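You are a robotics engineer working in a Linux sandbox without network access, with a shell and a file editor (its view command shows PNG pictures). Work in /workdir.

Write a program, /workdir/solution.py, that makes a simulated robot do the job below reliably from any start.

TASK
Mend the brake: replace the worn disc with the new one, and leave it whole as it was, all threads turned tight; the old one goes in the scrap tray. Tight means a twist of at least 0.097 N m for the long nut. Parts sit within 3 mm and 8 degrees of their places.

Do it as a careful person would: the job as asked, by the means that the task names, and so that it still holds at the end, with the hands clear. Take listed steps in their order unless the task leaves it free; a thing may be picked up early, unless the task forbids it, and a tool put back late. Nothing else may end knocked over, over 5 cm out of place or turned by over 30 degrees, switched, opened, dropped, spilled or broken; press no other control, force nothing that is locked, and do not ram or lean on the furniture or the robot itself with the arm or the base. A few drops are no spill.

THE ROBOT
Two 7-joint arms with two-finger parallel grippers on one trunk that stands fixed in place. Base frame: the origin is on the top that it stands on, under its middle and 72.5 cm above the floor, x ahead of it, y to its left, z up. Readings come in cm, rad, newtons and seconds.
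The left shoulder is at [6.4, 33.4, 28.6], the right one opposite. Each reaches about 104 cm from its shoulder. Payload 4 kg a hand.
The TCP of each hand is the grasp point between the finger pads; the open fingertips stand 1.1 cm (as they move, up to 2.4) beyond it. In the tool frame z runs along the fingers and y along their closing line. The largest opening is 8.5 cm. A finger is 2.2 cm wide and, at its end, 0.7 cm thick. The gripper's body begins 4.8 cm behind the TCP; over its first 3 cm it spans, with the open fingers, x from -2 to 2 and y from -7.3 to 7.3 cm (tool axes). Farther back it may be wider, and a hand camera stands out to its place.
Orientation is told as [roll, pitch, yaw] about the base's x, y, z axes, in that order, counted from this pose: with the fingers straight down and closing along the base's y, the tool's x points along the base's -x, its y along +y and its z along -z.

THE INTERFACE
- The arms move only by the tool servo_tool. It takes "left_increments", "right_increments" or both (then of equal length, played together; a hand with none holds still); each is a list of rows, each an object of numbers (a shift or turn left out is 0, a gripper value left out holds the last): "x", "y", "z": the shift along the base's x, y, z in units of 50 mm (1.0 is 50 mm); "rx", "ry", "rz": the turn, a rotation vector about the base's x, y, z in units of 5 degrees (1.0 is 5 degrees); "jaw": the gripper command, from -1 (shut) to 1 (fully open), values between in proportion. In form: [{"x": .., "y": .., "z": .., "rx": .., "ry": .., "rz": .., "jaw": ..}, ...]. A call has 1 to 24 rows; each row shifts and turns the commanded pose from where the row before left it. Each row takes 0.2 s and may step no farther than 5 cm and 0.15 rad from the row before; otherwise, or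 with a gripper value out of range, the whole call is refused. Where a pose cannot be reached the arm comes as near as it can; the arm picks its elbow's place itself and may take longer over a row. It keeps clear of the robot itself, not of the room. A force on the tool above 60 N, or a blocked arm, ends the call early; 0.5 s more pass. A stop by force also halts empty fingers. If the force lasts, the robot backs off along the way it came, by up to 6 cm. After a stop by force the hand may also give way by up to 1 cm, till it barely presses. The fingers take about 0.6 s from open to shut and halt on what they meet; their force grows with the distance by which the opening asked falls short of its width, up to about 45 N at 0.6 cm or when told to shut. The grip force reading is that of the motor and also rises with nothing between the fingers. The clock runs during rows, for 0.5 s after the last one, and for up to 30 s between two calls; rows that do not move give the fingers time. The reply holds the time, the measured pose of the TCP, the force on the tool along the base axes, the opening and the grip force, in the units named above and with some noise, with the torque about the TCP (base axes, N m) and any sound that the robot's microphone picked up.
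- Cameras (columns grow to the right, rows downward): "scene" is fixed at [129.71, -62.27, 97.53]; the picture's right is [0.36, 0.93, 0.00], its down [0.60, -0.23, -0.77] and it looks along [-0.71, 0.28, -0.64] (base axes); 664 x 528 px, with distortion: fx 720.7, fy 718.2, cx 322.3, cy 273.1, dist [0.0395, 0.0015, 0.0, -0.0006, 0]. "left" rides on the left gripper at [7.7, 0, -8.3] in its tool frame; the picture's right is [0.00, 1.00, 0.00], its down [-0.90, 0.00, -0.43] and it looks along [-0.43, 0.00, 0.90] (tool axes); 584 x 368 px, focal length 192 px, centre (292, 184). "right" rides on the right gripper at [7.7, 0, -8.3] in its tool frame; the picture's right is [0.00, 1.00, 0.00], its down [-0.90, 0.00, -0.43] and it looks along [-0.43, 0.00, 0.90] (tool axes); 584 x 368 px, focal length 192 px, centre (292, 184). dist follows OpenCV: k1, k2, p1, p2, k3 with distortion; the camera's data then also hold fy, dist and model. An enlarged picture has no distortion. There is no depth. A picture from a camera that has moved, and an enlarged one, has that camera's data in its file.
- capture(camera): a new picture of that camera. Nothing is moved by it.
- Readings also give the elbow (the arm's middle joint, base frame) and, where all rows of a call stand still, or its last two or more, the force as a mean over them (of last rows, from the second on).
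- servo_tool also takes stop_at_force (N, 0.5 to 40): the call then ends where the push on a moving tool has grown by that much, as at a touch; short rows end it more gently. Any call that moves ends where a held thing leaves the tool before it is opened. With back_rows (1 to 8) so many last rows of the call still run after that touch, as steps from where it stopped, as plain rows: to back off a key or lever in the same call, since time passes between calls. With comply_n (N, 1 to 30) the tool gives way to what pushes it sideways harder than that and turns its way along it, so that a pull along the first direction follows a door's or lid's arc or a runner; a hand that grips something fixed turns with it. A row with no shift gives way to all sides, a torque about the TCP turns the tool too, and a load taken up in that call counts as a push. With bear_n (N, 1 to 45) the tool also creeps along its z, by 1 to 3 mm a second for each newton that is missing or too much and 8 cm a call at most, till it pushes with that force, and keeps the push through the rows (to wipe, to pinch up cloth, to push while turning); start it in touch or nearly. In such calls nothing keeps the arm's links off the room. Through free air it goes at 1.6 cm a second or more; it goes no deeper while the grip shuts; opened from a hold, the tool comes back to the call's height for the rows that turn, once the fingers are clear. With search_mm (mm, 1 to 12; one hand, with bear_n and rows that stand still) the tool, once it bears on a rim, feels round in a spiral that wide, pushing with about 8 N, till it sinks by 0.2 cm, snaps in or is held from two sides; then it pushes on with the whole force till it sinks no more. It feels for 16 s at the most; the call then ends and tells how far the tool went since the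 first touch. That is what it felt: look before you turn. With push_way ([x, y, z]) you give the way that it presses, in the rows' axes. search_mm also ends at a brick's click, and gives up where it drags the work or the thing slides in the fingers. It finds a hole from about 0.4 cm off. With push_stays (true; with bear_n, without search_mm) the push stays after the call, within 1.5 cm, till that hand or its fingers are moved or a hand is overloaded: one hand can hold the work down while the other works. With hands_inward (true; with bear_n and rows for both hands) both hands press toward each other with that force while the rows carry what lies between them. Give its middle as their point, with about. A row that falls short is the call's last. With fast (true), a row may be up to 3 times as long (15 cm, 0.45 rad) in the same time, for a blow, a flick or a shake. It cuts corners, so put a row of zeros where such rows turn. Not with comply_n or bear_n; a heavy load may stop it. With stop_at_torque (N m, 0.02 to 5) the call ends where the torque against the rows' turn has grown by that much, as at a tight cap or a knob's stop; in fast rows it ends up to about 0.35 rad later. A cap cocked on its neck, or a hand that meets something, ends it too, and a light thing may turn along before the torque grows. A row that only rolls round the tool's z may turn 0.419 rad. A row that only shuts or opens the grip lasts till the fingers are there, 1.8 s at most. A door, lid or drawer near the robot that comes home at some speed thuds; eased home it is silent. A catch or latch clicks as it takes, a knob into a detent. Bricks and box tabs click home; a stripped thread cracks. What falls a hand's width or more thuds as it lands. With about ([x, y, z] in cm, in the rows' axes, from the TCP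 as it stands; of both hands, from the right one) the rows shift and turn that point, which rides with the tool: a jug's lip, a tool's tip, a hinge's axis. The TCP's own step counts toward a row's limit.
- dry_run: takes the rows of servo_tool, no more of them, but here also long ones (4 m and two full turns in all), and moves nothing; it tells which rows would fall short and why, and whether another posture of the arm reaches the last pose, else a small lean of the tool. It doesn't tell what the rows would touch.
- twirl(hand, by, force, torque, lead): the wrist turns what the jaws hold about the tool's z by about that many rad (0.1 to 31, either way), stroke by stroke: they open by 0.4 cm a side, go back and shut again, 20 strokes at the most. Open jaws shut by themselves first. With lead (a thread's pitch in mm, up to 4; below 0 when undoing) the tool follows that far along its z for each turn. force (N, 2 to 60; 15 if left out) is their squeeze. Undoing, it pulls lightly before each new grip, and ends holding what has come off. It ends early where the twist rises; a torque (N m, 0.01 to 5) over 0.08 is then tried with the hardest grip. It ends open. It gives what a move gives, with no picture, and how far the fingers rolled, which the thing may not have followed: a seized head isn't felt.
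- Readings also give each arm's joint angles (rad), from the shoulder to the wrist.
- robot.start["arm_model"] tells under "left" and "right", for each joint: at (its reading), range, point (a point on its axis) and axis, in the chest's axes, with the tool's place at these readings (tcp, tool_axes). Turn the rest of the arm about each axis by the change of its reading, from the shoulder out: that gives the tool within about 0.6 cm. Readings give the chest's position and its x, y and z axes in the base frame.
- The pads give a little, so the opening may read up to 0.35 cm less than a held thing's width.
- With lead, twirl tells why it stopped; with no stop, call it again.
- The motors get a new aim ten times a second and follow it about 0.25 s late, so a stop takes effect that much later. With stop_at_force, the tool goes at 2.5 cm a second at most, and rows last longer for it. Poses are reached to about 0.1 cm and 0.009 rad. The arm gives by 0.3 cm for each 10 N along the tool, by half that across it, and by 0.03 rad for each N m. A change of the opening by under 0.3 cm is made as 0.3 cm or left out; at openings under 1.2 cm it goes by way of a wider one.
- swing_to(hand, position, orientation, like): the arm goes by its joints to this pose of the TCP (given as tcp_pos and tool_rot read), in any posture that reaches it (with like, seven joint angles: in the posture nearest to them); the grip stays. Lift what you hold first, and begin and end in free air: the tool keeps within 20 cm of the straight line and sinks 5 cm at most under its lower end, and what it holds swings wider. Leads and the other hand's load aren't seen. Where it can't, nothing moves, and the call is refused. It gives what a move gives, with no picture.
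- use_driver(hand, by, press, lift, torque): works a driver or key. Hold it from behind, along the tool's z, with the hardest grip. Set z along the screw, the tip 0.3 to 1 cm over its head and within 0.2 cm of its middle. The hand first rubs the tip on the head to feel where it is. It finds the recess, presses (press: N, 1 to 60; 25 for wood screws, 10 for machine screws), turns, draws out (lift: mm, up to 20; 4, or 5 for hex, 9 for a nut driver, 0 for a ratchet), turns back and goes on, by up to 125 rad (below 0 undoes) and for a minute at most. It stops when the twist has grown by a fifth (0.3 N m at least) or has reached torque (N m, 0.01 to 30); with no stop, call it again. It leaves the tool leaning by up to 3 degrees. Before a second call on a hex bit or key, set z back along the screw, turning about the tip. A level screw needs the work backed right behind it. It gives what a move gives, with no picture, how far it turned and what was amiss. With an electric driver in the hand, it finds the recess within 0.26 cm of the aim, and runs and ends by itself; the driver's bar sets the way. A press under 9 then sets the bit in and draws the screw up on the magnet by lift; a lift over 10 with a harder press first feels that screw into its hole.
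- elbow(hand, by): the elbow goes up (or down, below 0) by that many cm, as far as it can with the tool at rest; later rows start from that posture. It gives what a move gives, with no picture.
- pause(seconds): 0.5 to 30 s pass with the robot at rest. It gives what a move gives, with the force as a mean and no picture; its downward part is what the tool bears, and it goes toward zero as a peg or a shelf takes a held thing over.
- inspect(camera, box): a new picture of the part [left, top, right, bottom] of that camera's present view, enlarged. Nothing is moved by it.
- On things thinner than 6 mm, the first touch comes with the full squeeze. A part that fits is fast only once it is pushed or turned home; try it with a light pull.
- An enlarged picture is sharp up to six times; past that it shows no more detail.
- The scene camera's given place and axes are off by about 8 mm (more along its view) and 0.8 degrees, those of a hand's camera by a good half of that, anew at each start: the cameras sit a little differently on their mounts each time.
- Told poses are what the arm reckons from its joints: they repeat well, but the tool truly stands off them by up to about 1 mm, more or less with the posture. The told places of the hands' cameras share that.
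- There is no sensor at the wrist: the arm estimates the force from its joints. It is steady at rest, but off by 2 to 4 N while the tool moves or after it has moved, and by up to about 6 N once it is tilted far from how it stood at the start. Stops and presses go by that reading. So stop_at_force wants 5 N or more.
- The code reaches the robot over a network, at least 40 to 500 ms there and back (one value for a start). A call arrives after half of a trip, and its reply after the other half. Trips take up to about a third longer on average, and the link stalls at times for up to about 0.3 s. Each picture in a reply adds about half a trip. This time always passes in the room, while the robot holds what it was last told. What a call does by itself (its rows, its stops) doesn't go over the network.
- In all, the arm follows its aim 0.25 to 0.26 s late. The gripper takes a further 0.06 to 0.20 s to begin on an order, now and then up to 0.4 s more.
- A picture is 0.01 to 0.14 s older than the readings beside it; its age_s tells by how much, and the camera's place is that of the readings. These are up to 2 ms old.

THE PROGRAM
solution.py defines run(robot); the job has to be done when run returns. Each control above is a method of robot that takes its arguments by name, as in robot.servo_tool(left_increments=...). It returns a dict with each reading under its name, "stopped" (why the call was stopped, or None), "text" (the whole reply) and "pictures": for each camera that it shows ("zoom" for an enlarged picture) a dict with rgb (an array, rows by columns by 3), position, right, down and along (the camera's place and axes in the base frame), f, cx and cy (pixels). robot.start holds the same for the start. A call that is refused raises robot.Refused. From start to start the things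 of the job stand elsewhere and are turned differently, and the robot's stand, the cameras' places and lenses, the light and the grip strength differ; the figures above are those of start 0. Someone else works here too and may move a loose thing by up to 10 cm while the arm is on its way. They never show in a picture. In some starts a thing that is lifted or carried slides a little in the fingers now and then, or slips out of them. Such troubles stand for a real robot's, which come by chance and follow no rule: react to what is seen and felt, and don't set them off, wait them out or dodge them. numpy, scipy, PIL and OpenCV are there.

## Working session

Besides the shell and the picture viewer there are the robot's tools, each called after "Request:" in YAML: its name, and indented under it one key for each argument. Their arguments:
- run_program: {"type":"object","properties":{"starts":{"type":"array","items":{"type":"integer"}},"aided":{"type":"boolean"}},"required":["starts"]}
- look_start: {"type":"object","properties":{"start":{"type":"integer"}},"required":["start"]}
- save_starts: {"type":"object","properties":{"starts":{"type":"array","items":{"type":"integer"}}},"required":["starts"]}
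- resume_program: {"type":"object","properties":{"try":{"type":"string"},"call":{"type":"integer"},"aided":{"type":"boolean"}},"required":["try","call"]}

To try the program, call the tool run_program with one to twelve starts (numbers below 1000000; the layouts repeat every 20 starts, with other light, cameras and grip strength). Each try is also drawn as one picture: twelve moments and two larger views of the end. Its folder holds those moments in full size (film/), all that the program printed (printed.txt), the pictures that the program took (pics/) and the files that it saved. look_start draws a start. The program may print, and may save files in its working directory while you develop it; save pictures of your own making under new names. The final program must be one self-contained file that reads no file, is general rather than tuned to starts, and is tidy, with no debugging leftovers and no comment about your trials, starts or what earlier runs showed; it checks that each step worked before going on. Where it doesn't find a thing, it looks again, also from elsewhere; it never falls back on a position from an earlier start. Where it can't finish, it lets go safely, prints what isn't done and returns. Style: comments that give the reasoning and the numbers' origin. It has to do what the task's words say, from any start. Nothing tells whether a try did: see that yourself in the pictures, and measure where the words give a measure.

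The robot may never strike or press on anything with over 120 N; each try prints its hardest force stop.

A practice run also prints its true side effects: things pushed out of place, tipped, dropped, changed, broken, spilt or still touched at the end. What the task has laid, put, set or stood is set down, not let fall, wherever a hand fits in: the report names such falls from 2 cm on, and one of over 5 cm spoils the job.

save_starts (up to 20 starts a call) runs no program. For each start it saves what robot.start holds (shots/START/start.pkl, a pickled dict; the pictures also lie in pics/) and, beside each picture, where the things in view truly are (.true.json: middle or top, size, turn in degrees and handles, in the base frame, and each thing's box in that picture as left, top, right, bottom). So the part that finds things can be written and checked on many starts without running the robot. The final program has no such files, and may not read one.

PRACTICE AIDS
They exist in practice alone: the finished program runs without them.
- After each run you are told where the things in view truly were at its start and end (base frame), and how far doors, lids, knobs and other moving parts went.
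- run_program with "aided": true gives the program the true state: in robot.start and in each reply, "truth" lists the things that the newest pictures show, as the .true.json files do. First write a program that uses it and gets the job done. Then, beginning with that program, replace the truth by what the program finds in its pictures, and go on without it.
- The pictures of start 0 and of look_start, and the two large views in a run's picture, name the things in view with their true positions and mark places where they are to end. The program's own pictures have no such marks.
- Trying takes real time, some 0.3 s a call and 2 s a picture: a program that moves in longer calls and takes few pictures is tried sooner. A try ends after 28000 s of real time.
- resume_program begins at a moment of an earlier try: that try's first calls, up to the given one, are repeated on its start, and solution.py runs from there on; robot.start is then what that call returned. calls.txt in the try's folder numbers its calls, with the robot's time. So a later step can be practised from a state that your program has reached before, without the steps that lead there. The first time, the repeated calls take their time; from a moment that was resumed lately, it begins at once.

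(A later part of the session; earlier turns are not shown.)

```bash
cd /workdir; cat src/d_arm.py src/e_bench.py
```

```text
# ---------------------------------------------------------------- the arms

UPPER_ARM, FOREARM, WRIST_TO_TCP = 42.08, 31.44, 30.95      # from the robot's arm_model
MAX_OPENING = 8.5
# The hand camera in the hand's frame (see pose): columns are right, down, along, place.
CAMERA = np.array([[0, 0.902, 0.431, -7.7], [1, 0, 0, 0], [0, 0.431, -0.902, 8.3], [0, 0, 0, 1]])
TOUCH = 6.0             # N; the force reading drifts by up to 4 N in motion


def finger_reach(opening):
    """How far the fingertips stand beyond the TCP: 1.1 cm when open, 2.4 cm when shut."""
    return float(np.interp(opening, [0, 2, 3.8, 5.7, 8.5], [2.4, 2.4, 2.3, 2.0, 1.1]))


def jaw_row(opening):
    return {"jaw": float(np.clip(2 * opening / MAX_OPENING - 1, -1, 1))}


def step_row(start, end):
    """The servo row from one pose to the next, in its units of 5 cm and 5 degrees."""
    turn = Rotation.from_matrix(end[:3, :3] @ start[:3, :3].T).as_rotvec(degrees=True)
    values = np.r_[end[:3, 3] - start[:3, 3], turn] / 5
    return dict(zip(("x", "y", "z", "rx", "ry", "rz"), map(float, values)))


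class Arm:
    """One arm. aim is the pose it was last told, from which the next rows count."""

    def __init__(self, robot, side):
        self.robot, self.side = robot, side
        model = robot.start["arm_model"][side]
        # The shoulder lies on the first joint's axis, at the second joint's height.
        self.shoulder = (np.array([*model["point"][0][:2], model["point"][1][2]])
                         + robot.start["chest position"])
        self.sign = np.sign(model["axis"][0][2])        # the arms' odd joints are mirrored
        self.mount = np.zeros(6)
        self.holding = None
        self.grasp = None               # the held part's pose in the hand's frame
        self.picture_size = robot.start["pictures"][side]["rgb"].shape[1::-1]
        self.focal = robot.start["pictures"][side]["f"]
        self.reply = robot.start
        self.aim = self.pose

    def read(self, name):
        return self.reply[f"{self.side}_{name}"]

    @property
    def pose(self):
        return pose(self.read("tcp_pos"), *self.read("tool_rot")[::-1])

    @property
    def z(self):
        return self.read("tcp_pos")[2]

    # Postures

    def bearing(self, point):
        return float(np.arctan2(point[1] - self.shoulder[1], point[0] - self.shoulder[0]))

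    def easy_yaw(self, point):
        """The hand's yaw over a point at which the last joint is in the middle of its range."""
        return self.bearing(point) + np.pi

    def postures(self, hands):
        """Joint angles for a hand pose, or a stack of them, with the elbow straight up; and
        whether each pose is in reach with 0.1 rad or more left to every joint's stop."""
        out = place_of(hands) + WRIST_TO_TCP * hands[..., :3, 2] - self.shoulder
        bend = np.arccos(np.clip(((out ** 2).sum(-1) - UPPER_ARM ** 2 - FOREARM ** 2)
                                 / (2 * UPPER_ARM * FOREARM), -1, 1))
        swing = np.arctan2(out[..., 1], out[..., 0])
        lift = (np.arctan2(np.hypot(out[..., 0], out[..., 1]), out[..., 2])
                - np.arctan2(FOREARM * np.sin(bend), UPPER_ARM + FOREARM * np.cos(bend)))
        forearm = Rotation.from_euler("ZY", np.stack([swing, lift + bend], -1).reshape(-1, 2))
        # With all joints at 0 the hand points straight up, its frame rolled by half a turn.
        rest = (forearm.inv().as_matrix().reshape(*swing.shape, 3, 3) @ hands[..., :3, :3]
                * [1, -1, -1])
        twist = np.arctan2(rest[..., 1, 2], rest[..., 0, 2])
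        nod = np.arccos(np.clip(rest[..., 2, 2], -1, 1))
        spin = np.arctan2(rest[..., 2, 1], -rest[..., 2, 0])
        # The arm is also kept off the stretched elbow and wrist, where it moves badly.
        in_reach = ((bend > 0.45) & (bend < 2.4) & (abs(swing) < 2.2) & (abs(twist) < 1.2)
                    & (nod > 0.15) & (nod < 1.92) & (abs(spin) < 2.5))
        return np.stack([swing * self.sign, lift, 0 * lift, bend, -twist * self.sign, nod,
                         -spin * self.sign], -1), in_reach

    # Moving

    def call(self, control, **arguments):
        self.reply = getattr(self.robot, control)(**arguments)
        if self.holding and self.read("opening") < 0.6 * self.holding.width:
            part, self.holding = self.holding, None
            part.pose = self.pose @ self.grasp
            self.aim = self.pose
            raise Slipped(f"the {part.name} slipped out of the fingers")
        return self.reply

    def play(self, rows, **options):
        """Run rows, 24 to a call. Gives why they ended early, or None."""
        for first in range(0, len(rows), 24):
            reply = self.call("servo_tool", **{f"{self.side}_increments": rows[first:first + 24]},
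                              **options)
            if reply["stopped"] or "out of reach" in reply["text"]:
                self.aim = self.pose
                return reply["stopped"] or "out of reach"
        return None

    def path(self, goal, step):
        """Poses on the way to a goal. Distance and bearing from the shoulder change evenly,
        and so does the last joint's angle: the way then never crosses the unreachable zone
        at the shoulder or that joint's end stop. It starts and ends gently."""
        def coordinates(hand, spin_near):
            place = place_of(hand)
            roll, pitch, yaw = Rotation.from_matrix(hand[:3, :3]).as_euler("xyz")
            spin = spin_near + wrap(yaw - self.easy_yaw(place) - spin_near)
            return np.array([flat(place - self.shoulder), self.bearing(place), place[2],
                             spin, pitch, roll])

        def hand_at(values):
            place = self.shoulder * [1, 1, 0] + heading(values[1]) * values[0] + UP * values[2]
            return pose(place, values[3] + values[1] + np.pi, values[4], values[5])

        # Twirling may leave the hand more than half a turn from its easy yaw.
        start = coordinates(self.aim, self.read("joint angles")[6] * self.sign)
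        end = coordinates(goal, 0.0 if apart(self.aim, goal)[1] > 0.1 else start[3])
        change = abs(end - start)
        length = np.linalg.norm([change[0], change[1] * max(start[0], end[0]), change[2]])
        turn = np.linalg.norm([change[1] + change[3], change[4], change[5]])
        count = int(np.ceil(max(length / step, turn / 0.135, 0.1)))     # 0.15 rad a row at most
        speeds = np.r_[0.4, np.ones(count), 0.4] if count > 2 else np.ones(count)
        return [hand_at(start + share * (end - start))
                for share in np.cumsum(speeds) / speeds.sum()]

    def trace(self, poses, opening=None, **options):
        rows = [step_row(start, end) for start, end in zip([self.aim] + poses, poses)]
        if opening is not None:
            rows[0].update(jaw_row(opening))
        self.aim = poses[-1]
        return self.play(rows, **options)

    def go(self, goal, step=3.0, opening=None, exact=False):
        """Move through free air, and check that the hand got there."""
        for attempt in range(3):
            why = self.trace(self.path(goal, step), opening)
            distance, angle = apart(goal, self.pose)
            # Poses are reached to 0.1 cm and 0.009 rad; more is an offset left in the aim.
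            if distance < (0.1 if exact else 0.2) and angle < (0.01 if exact else 0.02):
                return
            self.aim = self.pose
        if distance > 0.3 or angle > 0.03:
            raise Trouble(f"the {self.side} hand stopped {distance:.1f} cm short: {why}")

    def rise(self, z, step=3.0):
        if self.aim[2, 3] < z:
            self.go(at_height(self.aim, z), step)

    def swing(self, goal):
        """Go to a pose high in free air by the joints, ending with the elbow straight up.
        Servo rows keep whatever posture the arm has, which may run into a joint's stop."""
        joints, in_reach = self.postures(goal)
        if not in_reach:
            return False
        try:
            self.call("swing_to", hand=self.side, position=place_of(goal).tolist(),
                      orientation=Rotation.from_matrix(goal[:3, :3]).as_euler("xyz").tolist(),
                      like=joints.tolist())
        except self.robot.Refused:
            return False
        self.aim = self.pose
        return apart(goal, self.pose)[0] < 1.0

    def jaw(self, opening):
        self.play([jaw_row(opening)])
        return self.read("opening")

    def lower(self, goal, force=TOUCH, step=0.25):
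        """Go on toward a goal until something is touched; tells whether it was. A stop
        counts only if a second try gets no farther, since the force reading drifts."""
        for attempt in range(5):
            before = place_of(self.pose)
            if not self.trace(self.path(goal, step), stop_at_force=force):
                return False
            if attempt and np.linalg.norm(place_of(self.pose) - before) < 0.12:
                break
        return True

    # Looking

    def look(self, point=None, half=None):
        """The hand camera's whole view, or the part that shows half (cm) around a point."""
        if point is None:
            picture = self.robot.capture(camera=self.side)["pictures"][self.side]
        else:
            local = carried(np.linalg.inv(self.pose @ CAMERA @ nudge(self.mount)), point)
            size, depth = np.array(self.picture_size), max(local[2], 1.0)
            # Enlarging by more than six times adds no detail.
            halves = size / 2 * np.clip(2 * self.focal * half / depth / size[1], 1 / 6, 1)
            middle = np.clip(size / 2 + self.focal * local[:2] / depth, halves, size - halves)
            box = np.rint(np.r_[middle - halves, middle + halves]).astype(int).tolist()
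            picture = self.robot.inspect(camera=self.side, box=box)["pictures"]["zoom"]
        return View(picture, self.mount, self.pose, self.read("opening"))


# ---------------------------------------------------------------- the bench

CELL = 0.25             # cm; about one pixel of a hand camera 46 cm above the bench
MAP_HALF = 60.0
TALL = 27.0             # the height taken for what isn't known: that of the leaflet
HOVER = 5.0             # cm above its goal at which the hand looks and aims
MARGIN = 2.5            # cm kept clear on the way; the arm cuts corners by about 1 cm
PITCHES = np.radians(np.arange(-45, 46, 5))


def hand_spheres(opening):
    """The hand and wrist as spheres (x, y, z, radius) in the hand's frame."""
    half, tip = opening / 2, -finger_reach(opening)
    side = [(0.6, half + 0.3, tip + 0.5, 0.5), (-0.6, half + 0.3, tip + 0.5, 0.5),
            (0, half + 0.2, tip + 2.0, 1.1), (0, half + 0.6, tip + 3.8, 1.2),
            (0, half + 1.8, 3.8, 1.7), (0, 5.0, 6.5, 2.1), (-5.5, 2.2, 16.5, 3.0)]
    middle = [(0, 0, 8.5, 3.8), (0, 0, 13, 5.5), (0, 0, 19, 4.8), (0, 0, 25, 4.8),
              (0, 0, 31, 5.5), (-7.9, 0, 8.5, 2.6)]
    return np.array(side + [(x, -y, z, r) for x, y, z, r in side] + middle)


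def hold(part, yaw, pitch):
    """The hand's pose in a part's frame. A pitched hand grips nearer to the fingertips' lower
    corner (they are 2.2 cm wide), and that corner stays as high as an upright hand's tips."""
    aside = 0.5 * np.clip(pitch / 0.3, -1, 1)
    height = part.grip_z - 2.35 + (1.1 - abs(aside)) * abs(np.sin(pitch))
    return pose(UP * height, yaw, pitch) @ pose((-aside, 0, 2.35))


def wide_for(part):
    """The opening with which a part is approached and left."""
    return part.width + (1.1 if part.shape is NUT else 1.6)


class Bench:
    """The bench round the motor: where its top is bare, and what stands on it."""

    def __init__(self, plate, views, things, shoulders):
        self.plate, self.motor, self.things = plate, place_of(plate), things
        self.studs = []
        # The robot's own stand: the arms' feet, and the post with its bracket.
        self.stand = [(pose(shoulder * [1, 1, 0]), 0, 0, 5.5, 60) for shoulder in shoulders]
        self.stand += [(np.eye(4), 0, 0, 2.5, 100)]
        xs, ys = np.meshgrid(*[np.arange(-MAP_HALF, MAP_HALF, CELL)] * 2, indexing="ij")
        self.points = self.motor + np.dstack([xs, ys, 0 * xs])
        plans = [self.plan_view(view) for view in views]
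        on_top = self.front_edge(plans)
        distance = np.hypot(xs, ys)
        bare = np.any([self.bare(*plan, on_top, distance) for plan in plans], axis=0)
        # Known things are kept as solids, and may move. In a picture they reach out beyond
        # their feet by up to 0.7 times their height.
        bare |= distance < PLATE.radius + 2
        for thing in things:
            if thing.pose is not None and not thing.mounted:
                bare |= (np.linalg.norm(self.points - place_of(thing.pose), axis=2)
                         < thing.shape.radius + 0.7 * thing.shape.height + 1.5)
        # Specks under 2 cm wide are stains and shadows' edges. Gaps under 5 cm between the
        # rest are plain parts of one thing, such as the paper between the leaflet's pictures.
        unknown = ndimage.distance_transform_edt(on_top & ~bare) * CELL > 1.0
        unknown = ndimage.distance_transform_edt(~unknown) * CELL < 1.0 + 2.5
        unknown = ndimage.distance_transform_edt(unknown) * CELL > 2.5
        unknown[[0, -1]] = unknown[:, [0, -1]] = True
        self.to_unknown = ndimage.distance_transform_edt(~(unknown & on_top)) * CELL
        self.to_edge = (ndimage.distance_transform_edt(on_top) * CELL if not on_top.all()
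                        else self.to_unknown)

    def cell(self, points):
        index = np.rint((np.asarray(points)[..., :2] - self.motor[:2] + MAP_HALF) / CELL)
        return tuple(np.moveaxis(np.clip(index, 0, len(self.points) - 1).astype(int), -1, 0))

    # The map

    def plan_view(self, view):
        """A picture laid out on the bench's plane: its colour slopes, and what it covers."""
        pixels = view.project(self.points).astype(np.float32)
        image = cv2.remap(view.rgb.astype(np.float32), pixels[..., 0], pixels[..., 1],
                          cv2.INTER_LINEAR, borderMode=cv2.BORDER_REPLICATE)
        logs = cv2.GaussianBlur(np.log(image + 20), (0, 0), 1.0)
        # The top is mottled in brightness but not in hue, so hue weighs three times as much.
        grey = logs.mean(2, keepdims=True)
        slopes = np.stack(np.gradient(grey + 3 * (logs - grey), axis=(0, 1)), axis=-1)
        return slopes, view.framed(pixels) & ~view.behind_fingers(self.points)

    def front_edge(self, plans):
        """The cells on the bench's side of its front edge. That is the one straight line
        near the motor that runs through the whole picture; the leaflet's foot is short."""
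        distances, along = np.arange(PLATE.radius, 40, CELL), np.arange(-45.0, 45, 2)
        grains = [np.median(np.linalg.norm(slopes, axis=(2, 3))[seen]) for slopes, seen in plans]
        best, on_top = 0.5, np.ones(self.points.shape[:2], bool)
        for angle in np.radians(np.arange(360)):
            out = heading(angle)
            cells = self.cell(self.motor + distances[:, None, None] * out
                              + along[:, None] * np.cross(UP, out))
            hits = looks = 0
            for (slopes, seen), grain in zip(plans, grains):
                strength = np.linalg.norm(slopes[cells] @ out[:2], axis=-1) / grain
                hits += (seen[cells] * strength ** 2 / (strength ** 2 + 4)).sum(1)
                looks += seen[cells].sum(1)
            score = hits / np.maximum(looks, len(along))
            if score.max() > best:
                best, on_top = score.max(), (self.points - self.motor) @ out < distances[score.argmax()]
        return on_top

    @staticmethod
    def bare(slopes, seen, on_top, distance):
        """The plain areas of one view that reach up to the motor's plate."""
        strength = np.linalg.norm(slopes, axis=(2, 3))
        plain = seen & on_top & (strength < 3.0 * np.median(strength[seen & on_top]))
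        cores = ndimage.binary_erosion(plain, np.ones((7, 7)))      # shuts gaps in outlines
        labels, _ = ndimage.label(cores)
        ring = labels[(distance > PLATE.radius + 2) & (distance < PLATE.radius + 5)]
        cores &= (np.bincount(ring, minlength=labels.max() + 1) > 0.05 * len(ring))[labels]
        return ndimage.binary_dilation(cores, np.ones((7, 7)))

    # Clearance

    def solids(self, skip=None):
        """All that is known to stand about, as upright rounded boxes from the bench up:
        (pose, half length, half width, corner radius, top)."""
        solids = [(self.plate, 8.5, 8.5, 0, 1.3),           # the plate with its bolts
                  (self.plate, 0, 0, 9.0, 7.7),             # the terminal box, on any side
                  (self.plate, 0, 0, 6.6, DISC_SEAT), (self.plate, 0, 0, 0.6, STUD_TOP),
                  (np.eye(4), 7.5, 2.5, 2.5, 16)]           # the bracket on the robot's post
        solids += [(pose(stud), 0, 0, 0.45, STUD_TOP) for stud in self.studs]
        for thing in self.things:
            if thing is skip or thing.pose is None:
                continue
            if thing.shape is TRAY:
                x, y = TRAY_HALVES
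                solids += [(thing.pose, x, y, 0, TRAY_FLOOR)]
                solids += [(thing.pose @ pose((side * x, 0, 0)), 0, y, 0.3, 3.5) for side in (1, -1)]
                solids += [(thing.pose @ pose((0, side * y, 0)), x, 0, 0.3, 3.5) for side in (1, -1)]
            else:
                foot, (_, _, top), (boss, _, height) = thing.pose[2, 3], thing.shape.body[0], thing.shape.body[-1]
                solids += [(thing.pose, 0, 0, thing.shape.radius, foot + top),
                           (thing.pose, 0, 0, boss, foot + height)]
        return solids

    @staticmethod
    def distance(points, solids):
        """From each point to the nearest solid; below zero inside one."""
        nearest = np.full(points.shape[:-1], np.inf)
        for where, half_x, half_y, radius, top in solids:
            x, y = points[..., 0] - where[0, 3], points[..., 1] - where[1, 3]
            cos, sin = np.cos(yaw_of(where)), np.sin(yaw_of(where))
            x, y = abs(cos * x + sin * y) - half_x, abs(cos * y - sin * x) - half_y
            aside = (np.hypot(np.maximum(x, 0), np.maximum(y, 0)) + np.minimum(np.maximum(x, y), 0)
                     - radius)
            above = points[..., 2] - top
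            nearest = np.minimum(nearest, np.hypot(np.maximum(aside, 0), np.maximum(above, 0))
                                 + np.minimum(np.maximum(aside, above), 0))
        return nearest

    def room(self, hands, spheres, solids):
        """The least clearance of spheres that ride with each of a stack of hand poses."""
        points = carried(hands, spheres[:, :3])
        # The unknown is taken as upright walls, which errs by 2 cm or more on the safe side.
        unknown = np.maximum(self.to_unknown[self.cell(points)] + 2, points[..., 2] - TALL)
        return (np.minimum(self.distance(points, solids), unknown) - spheres[:, 3]).min(-1)

    def ease(self, arm, hands, part):
        """How well each of a stack of hand poses suits for taking or leaving a part: clear of
        all else, with the wrist near mid range. Minus infinity where it won't do."""
        joints, in_reach = arm.postures(hands)
        in_reach &= arm.postures(shifted(hands, UP * HOVER))[1]
        usable, spheres = hands[in_reach], hand_spheres(wide_for(part))
        solids = self.solids(skip=part) + self.stand
        # The fingers pass close to things by design; the rest of the hand wants more room.
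        fingers = spheres[:, 2] < 3
        finger_room = self.room(usable, spheres[fingers], solids)
        body_room = np.minimum(self.room(usable, spheres[~fingers], solids),
                               (carried(usable, spheres[~fingers, :3])[..., 2] - spheres[~fingers, 3]).min(-1))
        wrist = joints[in_reach]
        score = np.full(in_reach.shape, -np.inf)
        score[in_reach] = np.where(
            (finger_room > -0.5) & (body_room > -0.5),
            2 * np.minimum(finger_room, 0.5) + np.minimum(body_room, 3.0)
            - 0.15 * wrist[:, 6] ** 2 - 0.5 * wrist[:, 4] ** 2 - 3 * np.maximum(wrist[:, 3] - 2.2, 0)
            - 2 * np.maximum(0.7 - wrist[:, 3], 0), -np.inf)
        return score

    # Plans

    def best_grip(self, arm, part, targets=None, pitches=PITCHES):
        """The best hold on a part as it lies that also serves for one of the target poses;
        None if there is none. An upright hand is preferred."""
        yaws = np.arange(0, 2 * np.pi - 0.01, SIXTH if part.shape is NUT else SIXTH / 4)
        holds = np.array([hold(part, yaw, pitch) for pitch in pitches for yaw in yaws])
        score = self.ease(arm, part.pose @ holds, part) - 5 * np.repeat(abs(np.array(pitches)), len(yaws))
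        usable = np.isfinite(score)
        if targets is not None and usable.any():
            score[usable] += self.ease(arm, np.array(targets)[:, None] @ holds[usable], part).max(0)
        return holds[score.argmax()] if np.isfinite(score.max()) else None

    def best_target(self, arm, targets):
        """The target pose that is easiest to bring the held part to; None if none is."""
        score = self.ease(arm, np.array(targets) @ np.linalg.inv(arm.grasp), arm.holding)
        return targets[score.argmax()] if np.isfinite(score.max()) else None

    def parking(self, arm, avoid=()):
        """A pose on the bare bench for the held part, where an upright hand can take it again."""
        part = arm.holding
        spots = self.points[::4, ::4].reshape(-1, 3)
        spots = spots[np.linalg.norm(spots - self.motor, axis=1) < 45]
        radius, reach = part.shape.radius, np.linalg.norm((spots - arm.shoulder)[:, :2], axis=1)
        gap = np.minimum(self.distance(spots - UP * 50, self.solids(skip=part) + self.stand),
                         self.to_unknown[self.cell(spots)] - 2) - radius
        for spot in avoid:
            gap = np.minimum(gap, np.linalg.norm((spots - spot)[:, :2], axis=1) - 2 * radius - 1)
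        brink = self.to_edge[self.cell(spots)] - radius
        # Gaps count up to what the open hand needs. A short way leaves less time for a slip.
        score = (np.minimum(gap, 3.0) + 0.15 * np.minimum(gap, 5.0) + 0.5 * np.minimum(brink, 5.0)
                 - 0.08 * np.linalg.norm(spots - self.motor, axis=1))
        # A wide part stands safely with a quarter of its radius over the edge.
        score[(gap < 0.7) | (brink < -0.25 * radius) | (reach < 30) | (reach > 68)] = -np.inf
        order = np.argsort(-score)[:min(200, np.isfinite(score).sum())]
        if len(order):
            turns = np.array([pose((0, 0, 0), k * SIXTH / 2) for k in range(12)])
            poses = np.array([shifted(turns, spots[index]) for index in order])
            total = self.ease(arm, poses @ np.linalg.inv(arm.grasp), part) + score[order, None]
            if np.isfinite(total.max()):
                return poses[np.unravel_index(total.argmax(), total.shape)]
        raise Trouble(f"there is no free place on the bench for the {part.name}")

    def route(self, arm, goal, step):
        """Poses that lead to a goal as low as is safe, so that what slips falls least."""
        poses = np.array([arm.aim] + arm.path(goal, step))
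        spheres = hand_spheres(arm.read("opening"))
        if arm.holding:
            rim = circle(arm.holding.shape.radius, 0, 16)[:, :3]
            underside = carried(arm.grasp, np.vstack([rim, 0.6 * rim[::2], np.zeros(3)]))
            spheres = np.vstack([spheres, np.c_[underside, np.zeros(len(underside))]])
        lifts = np.arange(0, 36, 0.5)
        lifted = np.stack([shifted(poses, UP * lift) for lift in lifts], axis=1)
        blocked = self.room(lifted, spheres, self.solids(skip=arm.holding)) < MARGIN
        heights = poses[:, 2, 3] + (blocked * (lifts + 0.5)).max(1)
        # Keep each height for the neighbouring poses too, and climb one step a row at most.
        index = np.arange(len(poses))
        heights = (heights - step * np.maximum(abs(index[:, None] - index) - 1, 0)).max(1)

        def upright(hand, start, end):
            count = int(np.ceil(abs(end - start) / step))
            return [at_height(hand, z) for z in np.linspace(start, end, count + 1)[1:]]

        return (upright(arm.aim, arm.aim[2, 3], heights[0])
                + [at_height(hand, z) for hand, z in zip(poses[1:], heights[1:])]
                + upright(goal, heights[-1], goal[2, 3]))
```

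```bash
cd /workdir; cat src/f_job.py; cat dev/hooks.py; cat build.sh off.sh
```

```text
# ---------------------------------------------------------------- the job

HIGH = 38.0             # TCP height for overviews and swings: 10 cm over the leaflet
SEEN = 0.55             # agreement; true sightings reach 0.7 to 1, chance ones stay under 0.5
IN_HAND = (0.5, 0.03, 0.5, 0.005, 0.2, 0.02)    # between flat pads a part can slide and pitch
THREAD_PITCH = 1.25     # mm
TORQUE = 0.2            # N m; twice the 0.097 asked for


class Job:
    def __init__(self, robot):
        self.robot = robot
        self.arms = [Arm(robot, side) for side in ("left", "right")]
        self.arm = self.bench = None
        self.hood = Part("hood", HOOD, "green", 3.8, 9.45)
        self.nuts = [Part(f"long nut {k}", NUT, "yellow", 1.3, 3.25) for k in (1, 2, 3)]
        self.magnet = Part("magnet", MAGNET, None, 4.0, 5.05)
        self.worn = Part("worn disc", DISC, None, 3.4, 3.3)
        self.new = Part("new disc", DISC, "yellow", 3.4, 3.3)
        self.tray = Part("scrap tray", TRAY, "red")
        self.things = [self.hood, *self.nuts, self.magnet, self.worn, self.new, self.tray]

    def steps(self):
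        return ([("find the motor", self.survey)]
                + [(f"take off the {part.name}", lambda part=part: self.take_off(part))
                   for part in (self.hood, *self.nuts, self.magnet)]
                + [("put the worn disc in the scrap tray", self.scrap)]
                + [(f"fit the {part.name}", lambda part=part: self.put_on(part))
                   for part in (self.new, self.magnet, *self.nuts, self.hood)])

    # Finding the motor and mapping the bench

    def survey(self):
        views = [View(picture) for picture in self.robot.start["pictures"].values()]
        for place in hood_candidates(views)[:3]:
            if self.visit(place):
                return
        raise Trouble("the motor is not to be seen")

    def rest(self, arm, motor):
        """Lift the spare arm out of the way. It keeps its bearing, where the air is known to
        be free, or turns to nearly straight ahead if that is farther from the motor."""
        bearings = (arm.bearing(place_of(arm.pose)), -np.sign(arm.shoulder[1]) * np.radians(10))
        bearing = max(bearings, key=lambda angle: abs(wrap(angle - arm.bearing(motor))))
        goal = pose(arm.shoulder * [1, 1, 0] + heading(bearing) * 40 + UP * 46, bearing + np.pi)
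        arm.rise(HIGH)
        if not arm.swing(goal):
            arm.go(goal)

    def visit(self, place):
        """Look for the hood at a place; if it is there, calibrate on it and map the bench."""
        # 42 cm out lies the middle of the ring in which a hand can work upright.
        arm, spare = sorted(self.arms, key=lambda arm: abs(flat(place - arm.shoulder) - 42))
        self.arm, yaw = arm, arm.easy_yaw(place)
        self.rest(spare, place)
        arm.rise(HIGH)
        if not arm.swing(pose(place + UP * HIGH, yaw)):
            arm.go(pose(place + UP * HIGH, yaw))
        views, sightings, overviews = [], [], []

        def sight_hood(half, span):
            # Uncalibrated, the hood may seem a centimetre too high or too low.
            views.append(arm.look(place + UP * 15, half))
            where, score = locate(views[-1], HOOD, pose(place + UP * HOOD_SEAT), span,
                                  sigma=UPRIGHT, count=1, heights=np.arange(-1.6, 1.7, 0.4))
            sightings.append(where)
            return score > SEEN

        if not sight_hood(14, 6):
            return False
        place = place_of(sightings[0]) * [1, 1, 0]
        arm.go(pose(place + UP * HIGH, yaw - 1.3))
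        overviews.append(arm.look())
        for turn, z, back in ((-1.3, 25, 0), (0, 28, 6), (1.3, 24, 0)):
            arm.go(pose(place + UP * z + heading(yaw + turn) * back, yaw + turn))
            if not sight_hood(9, 2.5):
                del views[-1], sightings[-1]
        arm.rise(HIGH)
        overviews.append(arm.look())
        mount, hood, score = calibrate(views, sightings)
        if len(views) < 3 or score < SEEN:
            return False
        arm.mount = mount
        for view in views + overviews:
            view.remount(mount)
        self.mount(self.hood, hood)
        plate, _ = locate(views[0], PLATE, at_height(hood, 0), 0.3)
        for part in (self.new, self.tray):
            self.spot(part, overviews, place, 55)
        self.bench = Bench(plate, overviews, self.things, [arm.shoulder for arm in self.arms])
        return True

    @staticmethod
    def mount(part, where):
        part.pose = part.seat = where
        part.mounted = True

    def uncover(self, shape, z):
        """The pose of what has come to light on the motor's axis."""
        arm, axis = self.arm, self.bench.motor
        for turn in (0.0, 1.0, -1.0):
            self.travel(pose(axis + UP * 21.5, arm.easy_yaw(axis) + turn), MAX_OPENING)
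            view = arm.look(axis + UP * (z + 2), 6)
            where, score = locate(view, shape, pose(axis + UP * z), 0.3)
            if score > SEEN:
                return where, view
        raise Trouble("the brake doesn't look as in the leaflet")

    def find_clamp(self):
        magnet, view = self.uncover(CLAMPED_MAGNET, MAGNET_SEAT)
        self.mount(self.magnet, magnet)
        self.bench.studs = list(carried(magnet, STUDS))
        for nut, stud in zip(self.nuts, self.bench.studs):
            self.mount(nut, locate(view, NUT, at_height(pose(stud), NUT_SEAT), 0.15)[0])

    # Finding loose things

    def spot(self, part, views, near, span):
        """Look for a thing on the bench within span (cm) of a point. Tells if it was found."""
        best = (SEEN, None)
        others = [thing for thing in self.things
                  if thing is not part and thing.pose is not None and thing.shape is part.shape]
        for view in views:
            if part.colour:
                starts = colour_spots(view, part)
            else:
                starts = [place_of(start) for start in
                          search(view, part.shape, pose(near * [1, 1, 0]), span, np.pi, count=5)]
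            for start in starts:
                if flat(start - near) > 1.5 * span or any(
                        flat(start - place_of(other.pose)) < 1.5 * part.shape.radius + 0.5 for other in others):
                    continue
                guess = pose(start, 0.0 if part.pose is None else yaw_of(part.pose))
                where, _ = locate(view, part.shape, guess, 0.8 + 0.2 * part.shape.radius, count=2)
                if part.shape is TRAY:      # it may be cut off in one view, and then fits two ways
                    where, _ = fit(views, TRAY, where, LEVEL, 0.3)
                score = agreement(view, part.shape, where)
                best = max(best, (score, where), key=lambda result: result[0])
        if best[1] is not None:
            part.pose = best[1]
        return best[1] is not None

    def sight(self, part, span=1.0):
        """Look closely at a thing where it should be; if it is there, its pose is updated."""
        arm, shape = self.arm, part.shape
        view = arm.look(carried(part.pose, UP * shape.height), shape.radius + span + 0.5)
        if arm.holding:
            view.screens = [(arm.holding.shape, arm.pose @ arm.grasp)]
        where, score = locate(view, shape, part.pose, span)
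        if score > SEEN:
            part.pose = where
        return score > SEEN

    def hunt(self, part):
        """Find a thing that isn't where it was: from above that place, then from elsewhere."""
        arm = self.arm
        last = self.bench.motor if part.pose is None else place_of(part.pose) * [1, 1, 0]
        for z, aside, turn, span in ((24, 0, 0, 13), (30, 10, 1, 20), (30, -10, -1, 20),
                                     (HIGH, 22, 1, 35), (HIGH, -22, -1, 35)):
            bearing = arm.bearing(last)
            point = last + heading(bearing + np.pi / 2) * aside
            reach = np.clip(flat(point - arm.shoulder), 30, 58)
            point = arm.shoulder * [1, 1, 0] + heading(arm.bearing(point)) * reach
            hand = pose(point + UP * z, arm.easy_yaw(point) + turn)
            if self.bench.room(hand[None], hand_spheres(MAX_OPENING), self.bench.stand)[0] < 1:
                continue
            self.travel(hand)
            view = arm.look(last, span)
            if arm.holding:
                view.screens = [(arm.holding.shape, arm.pose @ arm.grasp)]
            if self.spot(part, [view], last, span):
                return
        raise Trouble(f"the {part.name} is not to be seen")

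    # Handling

    def travel(self, goal, opening=None):
        arm = self.arm
        for attempt in range(3):
            why = arm.trace(self.bench.route(arm, goal, 2.5), opening)
            if not why:
                return arm.go(goal) if apart(goal, arm.pose)[0] > 0.2 else None
        raise Trouble(f"the way is blocked: {why}")

    def pick(self, part, targets=None, pitches=PITCHES):
        """Grip a part so that it can be brought to one of the targets. Tells if it can be."""
        arm = self.arm
        if part.pose is None:
            self.hunt(part)
        for attempt in range(6):
            grip = self.bench.best_grip(arm, part, targets, pitches)
            if grip is None:
                return False
            planned = part.pose @ grip
            self.travel(shifted(planned, UP * HOVER), wide_for(part))
            if not self.sight(part, 0.3 if part.mounted else 1.2):
                if not part.mounted:
                    self.hunt(part)
                continue
            hand = part.pose @ grip
            distance, angle = apart(planned, hand)
            if distance > 0.6 or angle > 0.2:
                continue
            arm.go(shifted(hand, UP * 3.0), exact=True)
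            arm.lower(hand, step=0.5)
            if apart(hand, arm.pose)[0] < 0.25 and abs(arm.jaw(0) - part.width) < 0.2:
                arm.holding, arm.grasp = part, np.linalg.inv(arm.pose) @ part.pose
                arm.grasp[1, 3] = 0.0           # the fingers centre it
                if part.mounted:
                    part.seat = arm.pose @ arm.grasp
                return True
            arm.jaw(wide_for(part))
            arm.rise(hand[2, 3] + HOVER)
        raise Trouble(f"the {part.name} could not be gripped")

    def check_grasp(self):
        """See how the held part lies in the fingers, and note it if it has slid."""
        arm, shape = self.arm, self.arm.holding.shape
        expected, pads = arm.pose @ arm.grasp, arm.pose @ pose(UP * -1.7)
        view = arm.look(carried(expected, UP * shape.height * 0.8), shape.radius + 1)
        where, score = fit([view], shape, expected, IN_HAND, anchor=pads)
        if score < 0.7:
            for pitch in np.radians(np.arange(-30, 31, 6)):
                guess = pads @ pose((0, 0, 0), 0, pitch) @ np.linalg.inv(pads) @ expected
                for start in search(view, shape, guess, 1.2, axes=pads[:3, [0, 2]].T):
                    where, score = max((where, score), fit([view], shape, start, IN_HAND, anchor=pads),
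                                       key=lambda result: result[1])
        distance, angle = apart(expected, where)
        self.note = (distance, angle, score, np.linalg.inv(arm.pose) @ where)
        if score > SEEN and (distance > 0.15 or angle > 0.04):
            arm.grasp = np.linalg.inv(arm.pose) @ where

    def lift(self):
        """Draw the held part straight up: off the motor, or just clear of the bench."""
        arm, part = self.arm, self.arm.holding
        rise = 16.0 - (arm.pose @ arm.grasp)[2, 3] if part.mounted else 1.5
        arm.go(shifted(arm.aim, UP * max(rise, 1.0)), step=0.6)
        part.mounted = False
        self.check_grasp()

    def let_go(self):
        arm, part = self.arm, self.arm.holding
        part.pose, arm.holding = arm.pose @ arm.grasp, None
        arm.jaw(wide_for(part))
        arm.aim = arm.pose
        arm.go(shifted(arm.aim, UP * HOVER), step=1.5)

    def set_down(self, target):
        """Stand the held part at a pose and let go of it. Tells if it came to rest there."""
        arm, part = self.arm, self.arm.holding
        self.travel(shifted(target, UP * 1.5) @ np.linalg.inv(arm.grasp))
        self.check_grasp()
        hand = target @ np.linalg.inv(arm.grasp)
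        arm.go(shifted(hand, UP * 0.8))
        if arm.lower(shifted(hand, UP * -0.7), step=0.2) and abs(arm.z - hand[2, 3]) < 0.35:
            self.let_go()
            part.pose = target
            return True
        arm.go(shifted(hand, UP * 2.0), step=1.0)
        return False

    def park(self):
        part, tried = self.arm.holding, []
        for attempt in range(4):
            spot = self.bench.parking(self.arm, tried)
            if self.set_down(spot):
                if not self.sight(part):
                    self.hunt(part)
                return
            tried.append(place_of(spot))
        raise Trouble(f"the {part.name} could not be set down")

    def take(self, part, targets, pitches=PITCHES):
        """Pick up a part with a hold that serves at a target; if there is none as it lies,
        move it to an easier place first."""
        for attempt in range(3):
            if self.pick(part, targets, pitches):
                return self.lift()
            if not self.pick(part):
                break
            self.lift()
            self.park()
        raise Trouble(f"the {part.name} is out of reach")

    # Taking apart

    def take_off(self, part):
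        if part.seat is None:
            self.find_clamp()
        if not self.pick(part, pitches=[0.0]):
            raise Trouble(f"the {part.name} is out of reach")
        if part.shape is NUT:
            self.unscrew(part)
        self.lift()
        self.park()

    def twirl(self, **arguments):
        arm = self.arm
        nut, arm.holding = arm.holding, None        # the fingers open between strokes
        reply = arm.call("twirl", hand=arm.side, **arguments)
        arm.aim = arm.pose
        if arm.read("opening") < nut.width + 0.3:
            arm.holding = nut
        return reply["stopped"] or ""

    def unscrew(self, nut):
        # The thread is six turns long, and a call makes about three.
        for attempt in range(6):
            self.arm.holding = nut
            if "come off" in self.twirl(by=-31, lead=-THREAD_PITCH) and self.arm.holding:
                self.arm.grasp = pose(UP * -nut.grip_z)
                return
        raise Trouble(f"the {nut.name} does not come off")

    def tray_places(self):
        """Poses on the tray's floor at which the disc keeps 1.2 cm from the walls, middle first."""
        return [self.tray.pose @ pose((x, y, TRAY_FLOOR), k * SIXTH / 4)
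                for x, y in ((0, 0), (2.2, 0), (-2.2, 0), (0, 1.2), (0, -1.2)) for k in range(24)]

    def scrap(self):
        arm = self.arm
        self.mount(self.worn, self.uncover(DISC, DISC_SEAT)[0])
        if self.tray.pose is None:
            self.hunt(self.tray)
        self.take(self.worn, self.tray_places())
        self.new.seat = self.worn.seat
        for attempt in range(4):
            target = self.bench.best_target(arm, self.tray_places())
            before = self.tray.pose
            self.travel(shifted(target, UP * 8) @ np.linalg.inv(arm.grasp))
            if not self.sight(self.tray, 2.0):
                self.hunt(self.tray)
            elif apart(before, self.tray.pose)[0] < 1.0:
                if self.set_down(self.tray.pose @ np.linalg.inv(before) @ target):
                    if self.sight(self.worn):
                        return
        raise Trouble("the worn disc is not in the tray")

    # Putting together

    def put_on(self, part):
        arm = self.arm
        # Hexagons go on any of six ways; hood and magnet go back just as they were.
        ways = 6 if part.shape.period == SIXTH else 1
        targets = [turned(part.seat, k * SIXTH) for k in range(ways)]
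        self.take(part, targets, pitches=[0.0])
        target = self.bench.best_target(arm, targets)
        self.travel(at_height(target, 17.0) @ np.linalg.inv(arm.grasp))
        self.check_grasp()
        hand = target @ np.linalg.inv(arm.grasp)
        arm.go(at_height(target, 15.6) @ np.linalg.inv(arm.grasp), exact=True)
        rest = 0.75 if part.shape is NUT else 0.0
        arm.lower(shifted(hand, UP * (rest - 0.3)), step=0.3)
        if arm.z - hand[2, 3] - rest > 0.12 or part is self.hood:
            arm.play([{}, {}], bear_n=35 if part is self.hood else 10, search_mm=4)
            arm.aim = arm.pose
        if arm.z - hand[2, 3] - rest > 0.12:
            raise Trouble(f"the {part.name} does not go home")
        if part.shape is NUT:
            self.tighten(part)
        self.let_go()
        part.pose, part.mounted = target, True
        if not self.sight(part, 0.3):
            raise Trouble(f"the {part.name} is not in its place")

    def tighten(self, nut):
        arm = self.arm
        for attempt in range(6):
            arm.holding = nut
            if self.twirl(by=31, lead=THREAD_PITCH, torque=TORQUE):
                break
        arm.holding = nut
        arm.jaw(0)


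def run(robot):
    job = Job(robot)
    steps = job.steps()
    for index, (name, step) in enumerate(steps):
        try:
            step()
        except Trouble as trouble:
            print(f"Stopped: {trouble}. Not done: " + "; ".join(name for name, _ in steps[index:]))
            break
    job.arm.rise(30)


# ======== development hooks
import pickle as _pk, time as _time, sys as _sys
np.set_printoptions(precision=3, suppress=True, linewidth=200)
LOG = []
_logf = open('log.txt', 'w')
def say(*a):
    print(*a, file=_logf, flush=True)
_truth = {}
def _note_truth(reply):
    """Tell how the things in view moved."""
    out = []
    for t in reply.get('truth') or []:
        if 'centre' in t and t['name'] != 'leaflet':
            out.append((t['name'].split()[-1] if t['name'] != 'new disc' else 'new', tuple(t['centre']), t['yaw'], t['tilt']))
    new = [o for o in out if o not in _truth]
    for o in out: _truth[o] = 1
    return new
_look = Arm.look
def _logged_look(self, point=None, half=None):
    v = _look(self, point, half)
    p = dict(v.picture); p['rgb'] = cv2.imencode('.png', v.rgb)[1].tobytes()
    LOG.append(dict(picture=p, mount=self.mount.copy(), hand=v.hand, opening=v.opening, side=self.side,
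                    holding=self.holding and self.holding.name, grasp=None if self.grasp is None else self.grasp.copy(),
                    truth=_last.get('truth'), where=_sys._getframe(1).f_code.co_name, time=self.reply['time'], point=point))
    say('   look', len(LOG) - 1, LOG[-1]['where'], _note_truth(_last) or '')
    return v
Arm.look = _logged_look
_last = {}
_count = [0]
class _Spy:
    def __init__(self, robot): self._r = robot
    def __getattr__(self, name):
        f = getattr(self._r, name)
        if name in ('start', 'Refused') or not callable(f): return f
        def call(**kw):
            _count[0] += 1
            try: r = f(**kw)
            except Exception as e:
                say('  REFUSED', name, str(e)[:300]); raise
            _last.clear(); _last.update(r)
            if name not in ('capture', 'inspect', 'dry_run'):
                side = kw.get('hand') or ('left' if 'left_increments' in kw else 'right')
                if name == 'pause': side = _JOB[0].arm.side
                g = lambda k: r[f'{side}_{k}']
                rows = kw.get(f'{side}_increments', [])
                opts = {k: v for k, v in kw.items() if 'increments' not in k and k not in ('hand', 'position', 'orientation', 'like')}
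                extra = [l[:150] for l in r['text'].split('\n') if not l.startswith(('left_', 'right_', 'chest', 'time', 'stopped')) and 'joints allow' not in l and l != r['stopped']]
                fr = _sys._getframe(1); names = []
                while fr and len(names) < 6:
                    if fr.f_code.co_name not in ('call', 'play', 'trace', '<lambda>', 'run', '<module>', 'wrapped') and fr.f_code.co_filename.endswith('solution.py'): names.append(fr.f_code.co_name)
                    fr = fr.f_back
                say(f"  #{_count[0]} {r['time']:.0f}s {'<'.join(names[:3])} n{len(rows)} {opts or ''} p{g('tcp_pos')} r{g('tool_rot')} F{g('ft_force')} o{g('opening')} q{np.round(g('joint angles'), 1).tolist()}".replace(', ', ','), (r['stopped'] or '')[:120], extra or '')
            return r
        return call
def _fmt(x):
    if isinstance(x, Part): return x.name
    if isinstance(x, np.ndarray) and x.shape == (4, 4):
        return f"{np.round(place_of(x), 2).tolist()}@{np.degrees(Rotation.from_matrix(x[:3, :3]).as_euler('xyz'))[::-1].round(1).tolist()}".replace(', ', ',')
    if isinstance(x, (tuple, list)): return '(' + ','.join(_fmt(y) for y in x[:4]) + ')'
    if isinstance(x, (float, np.floating)): return f'{x:.2f}'
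    if isinstance(x, (bool, np.bool_, str, int)) or x is None: return str(x)
    return '.'
def _watch(cls, name, after=None):
    f = getattr(cls, name)
    def wrapped(self, *a, **k):
        t = _time.process_time()
        try: r = f(self, *a, **k)
        except Trouble as e:
            say(' TROUBLE in', name, e); raise
        say(f' {name}({",".join(_fmt(x) for x in a[:2] if isinstance(x, (Part, str)))}) -> {_fmt(r)}', after(self, *a) if after else '')
        return r
    setattr(cls, name, wrapped)
_locate = locate
def locate(view, shape, guess, *a, **k):
    r = _locate(view, shape, guess, *a, **k)
    if _sys._getframe(1).f_code.co_name not in ('spot',): say('     locate', _fmt(r))
    return r
_JOB = []
_init = Job.__init__
def _job_init(self, robot):
    _init(self, robot); _JOB.append(self)
Job.__init__ = _job_init
for _n in ('visit', 'pick', 'set_down', 'take_off', 'scrap', 'put_on'): _watch(Job, _n)
_watch(Job, 'spot', lambda s, p, *a: _fmt(p.pose))
_watch(Job, 'hunt', lambda s, p: _fmt(p.pose))
_watch(Job, 'check_grasp', lambda s: _fmt(getattr(s, 'note', None)) + ' grasp ' + _fmt(s.arm.grasp))
for _n in ('best_grip', 'best_target', 'parking'): _watch(Bench, _n)
_run = run
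def run(robot):
    try: _run(_Spy(robot))
    finally:
        _pk.dump(LOG, open('log.pkl', 'wb'))
        say('cpu', _time.process_time())
#!/bin/bash
# build.sh [dev]: joins the modules into solution.py
cd /workdir
if [ "$1" = dev ]; then cat src/*.py dev/hooks.py $2 > solution.py; else cat src/*.py > solution.py; fi
python3 -m py_compile solution.py && rm -rf __pycache__; wc -l solution.py; date
#!/bin/bash
# usage: off.sh < script : runs a script after the program's modules and the offline helpers
cd /workdir; cat src/*.py dev/off.py - > /tmp/off_$$.py; python3 /tmp/off_$$.py "$@"; rm /tmp/off_$$.py
```

```bash
cd /workdir; tail -n 45 runs/015_start0/log.txt | cut -c1-330
```

```text
  #177 859s go<pick<take n1  p[49.98,-14.72,6.23] r[-0.005,0.002,-2.63] F[0.7,-1.3,0.7] o2.4 q[0.1,0.8,-0.4,1.7,0.4,0.8,-0.2]  
  #178 862s lower<pick<take n8 {'stop_at_force': 6.0} p[49.99,-14.77,3.26] r[-0.005,0.003,-2.63] F[1.6,0.2,-0.1] o2.4 q[0.1,0.8,-0.4,1.7,0.5,0.7,-0.3]  
  #179 863s jaw<pick<take n1  p[49.99,-14.78,3.24] r[-0.005,0.003,-2.63] F[1.6,0.2,-0.1] o1.27 q[0.1,0.8,-0.4,1.7,0.5,0.7,-0.3]  
 pick(long nut 1) -> True 
  #180 864s go<lift<take n5  p[49.99,-14.74,4.75] r[-0.005,0.003,-2.632] F[1.0,-0.1,-2.2] o1.27 q[0.1,0.8,-0.4,1.7,0.4,0.7,-0.3]  
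   look 46 check_grasp [('nut', (49.9, -14.7, 2.5), 149.0, 0)]
 check_grasp() -> None (0.06,0.02,0.84,[-0.01,0.02,-3.3]@[0.2,1.0,0.3]) grasp [-0.02,0.0,-3.24]@[0.0,-0.2,0.3]
 best_target() -> [35.06,-12.94,13.35]@[-120.7,0.0,0.0] 
  #182 868s travel<put_on n13  p[35.03,-13.01,20.15] r[-0.014,0.002,-2.112] F[1.5,-0.2,0.0] o1.27 q[-0.0,0.3,-0.8,1.9,0.3,1.0,0.2]  
   look 47 check_grasp [('nut', (35.0, -13.0, 17.9), 179.0, 1)]
 check_grasp() -> None (0.06,0.01,0.85,[-0.04,0.03,-3.2]@[0.3,0.6,0.2]) grasp [-0.02,0.0,-3.24]@[0.0,-0.2,0.3]
  #184 868s go<put_on n1  p[35.09,-12.97,18.83] r[-0.014,0.002,-2.112] F[-0.2,0.5,0.3] o1.27 q[-0.0,0.4,-0.8,2.0,0.3,0.9,0.1]  
  #185 871s lower<put_on n8 {'stop_at_force': 6.0} p[35.08,-13.0,17.36] r[-0.012,0.002,-2.112] F[2.4,0.6,0.8] o1.27 q[0.0,0.4,-0.7,2.0,0.3,0.9,0.1] stopped in row 8 (right hand): the force on the tool changed by as much as was asked; the commanded pose now lies on the 
  #186 872s lower<put_on n2 {'stop_at_force': 6.0} p[35.06,-12.99,17.35] r[-0.005,0.002,-2.112] F[1.9,0.7,1.1] o1.27 q[0.0,0.4,-0.7,2.0,0.3,0.9,0.1] stopped in row 2 (right hand): the force on the tool changed by as much as was asked; the commanded pose now lies on the 
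  #187 938s twirl<tighten<put_on n0 {'by': 31,'lead': 1.25,'torque': 0.2} p[35.07,-13.01,16.97] r[0.012,-0.007,-0.359] F[0.6,-0.6,-0.1] o2.0 q[1.6,0.9,1.7,2.1,-0.9,1.3,-3.1]  ['fingers rolled: 17.104', 'strokes: 6']
  #188 1010s twirl<tighten<put_on n0 {'by': 31,'lead': 1.25,'torque': 0.2} p[35.03,-12.96,16.68] r[-0.002,-0.012,-0.356] F[-0.8,0.3,0.3] o2.13 q[1.6,0.9,1.7,2.1,-0.9,1.3,-3.1]  ['fingers rolled: 15.708', 'strokes: 6']
  #189 1048s twirl<tighten<put_on n0 {'by': 31,'lead': 1.25,'torque': 0.2} p[35.03,-12.96,16.51] r[-0.004,0.009,1.704] F[1.1,0.2,0.1] o2.13 q[1.4,0.4,1.0,2.0,-0.5,0.9,-1.5] the twist at the wrist rose to the torque asked for ['fingers rolled: 5.166', 'strokes: 4']
  #190 1048s jaw<tighten<put_on n1  p[35.03,-12.96,16.51] r[-0.004,0.009,1.704] F[1.0,-0.2,0.1] o1.32 q[1.4,0.4,1.0,2.0,-0.5,0.9,-1.5]  
  #191 1050s jaw<let_go<put_on n1  p[35.03,-12.96,16.51] r[-0.004,0.009,1.704] F[1.1,0.2,0.1] o2.4 q[1.4,0.4,1.0,2.0,-0.5,0.9,-1.5]  
  #192 1051s go<let_go<put_on n6  p[35.02,-12.95,21.53] r[-0.004,0.009,1.704] F[0.7,-0.3,-1.4] o2.4 q[1.5,0.3,1.1,2.0,-0.3,1.1,-1.6]  
   look 48 sight [('nut', (35.0, -13.0, 14.3), 157.0, 0)]
     locate ([35.03,-12.93,13.35]@[-142.7,0.0,0.0],0.90)
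 put_on(long nut 1) -> None 
 best_grip(long nut 2) -> [0.0,0.0,3.25]@[0.0,0.0,0.0] 
  #194 1056s travel<pick<take n19  p[49.1,-7.8,8.22] r[0.0,-0.005,-2.627] F[0.7,0.1,0.3] o2.4 q[0.8,0.7,0.4,1.6,-0.3,0.9,0.3]  
   look 49 sight 
     locate ([49.02,-7.79,0.0]@[-149.6,0.0,0.0],0.94)
  #196 1058s go<pick<take n1  p[48.99,-7.8,6.2] r[0.0,-0.004,-2.618] F[0.4,-1.0,0.8] o2.4 q[0.8,0.8,0.4,1.7,-0.3,0.8,0.3]  
  #197 1060s lower<pick<take n9 {'stop_at_force': 6.0} p[48.95,-7.8,3.33] r[0.0,-0.004,-2.618] F[1.5,-0.3,0.8] o2.4 q[0.7,0.8,0.3,1.7,-0.4,0.7,0.3]  
  #198 1061s jaw<pick<take n1  p[48.95,-7.8,3.33] r[0.0,-0.004,-2.618] F[1.5,-0.3,0.8] o1.27 q[0.7,0.8,0.3,1.7,-0.4,0.7,0.3]  
 pick(long nut 2) -> True 
  #199 1063s go<lift<take n5  p[49.03,-7.8,4.79] r[0.0,-0.002,-2.618] F[1.2,0.3,-0.6] o1.27 q[0.7,0.8,0.4,1.7,-0.4,0.8,0.3]  
   look 50 check_grasp [('nut', (49.0, -7.8, 2.5), -150.0, 0)]
 check_grasp() -> None (0.24,0.04,0.99,[-0.18,-0.0,-3.11]@[0.1,-1.9,-0.0]) grasp [-0.18,-0.0,-3.11]@[0.1,-1.9,-0.0]
 best_target() -> [30.74,-20.52,13.35]@[179.2,0.0,0.0] 
  #201 1066s travel<put_on n16  p[30.47,-20.56,20.14] r[0.0,0.031,3.123] F[-0.1,0.1,0.7] o1.27 q[1.0,0.0,0.6,2.2,-0.0,0.9,-0.5]  
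   look 51 check_grasp [('nut', (30.6, -20.6, 17.8), 179.0, 2)]
 check_grasp() -> None (0.10,0.02,0.95,[-0.14,-0.02,-3.2]@[0.2,-0.8,0.3]) grasp [-0.18,-0.0,-3.11]@[0.1,-1.9,-0.0]
  #203 1067s go<put_on n1  p[30.46,-20.55,18.72] r[0.0,0.031,3.123] F[1.3,-0.1,0.9] o1.27 q[1.0,0.1,0.6,2.2,-0.0,0.8,-0.4]  
  #204 1070s lower<put_on n8 {'stop_at_force': 6.0} p[30.57,-20.49,17.41] r[-0.002,0.031,3.123] F[1.8,0.7,1.6] o1.27 q[1.0,0.1,0.6,2.3,-0.1,0.8,-0.4] stopped in row 8 (right hand): the force on the tool changed by as much as was asked; the commanded pose now lies on the 
  #205 1071s lower<put_on n2 {'stop_at_force': 6.0} p[30.57,-20.49,17.41] r[0.0,0.033,3.123] F[1.9,0.9,1.7] o1.27 q[1.0,0.1,0.6,2.3,-0.1,0.8,-0.4] stopped in row 2 (right hand): the force on the tool changed by as much as was asked; the commanded pose now lies on the 
  #206 1077s put_on n2 {'bear_n': 10,'search_mm': 4} p[30.58,-20.5,17.39] r[-0.009,0.028,3.127] F[1.0,0.8,1.2] o1.32 q[1.0,0.1,0.6,2.3,-0.1,0.8,-0.4] stopped in row 2 (right hand): it sank and bears again, or is held from two sides; the commanded pose is now the measure ['the right tool went since the first touch: [0.01, -0.02, 
 TROUBLE in put_on the long nut 2 does not go home
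  #207 1079s go<rise n7  p[30.54,-20.48,29.97] r[-0.007,0.028,3.127] F[1.1,0.1,-1.9] o1.32 q[1.0,-0.1,0.5,2.0,0.1,1.2,-0.6]  
cpu 21.038761848
```

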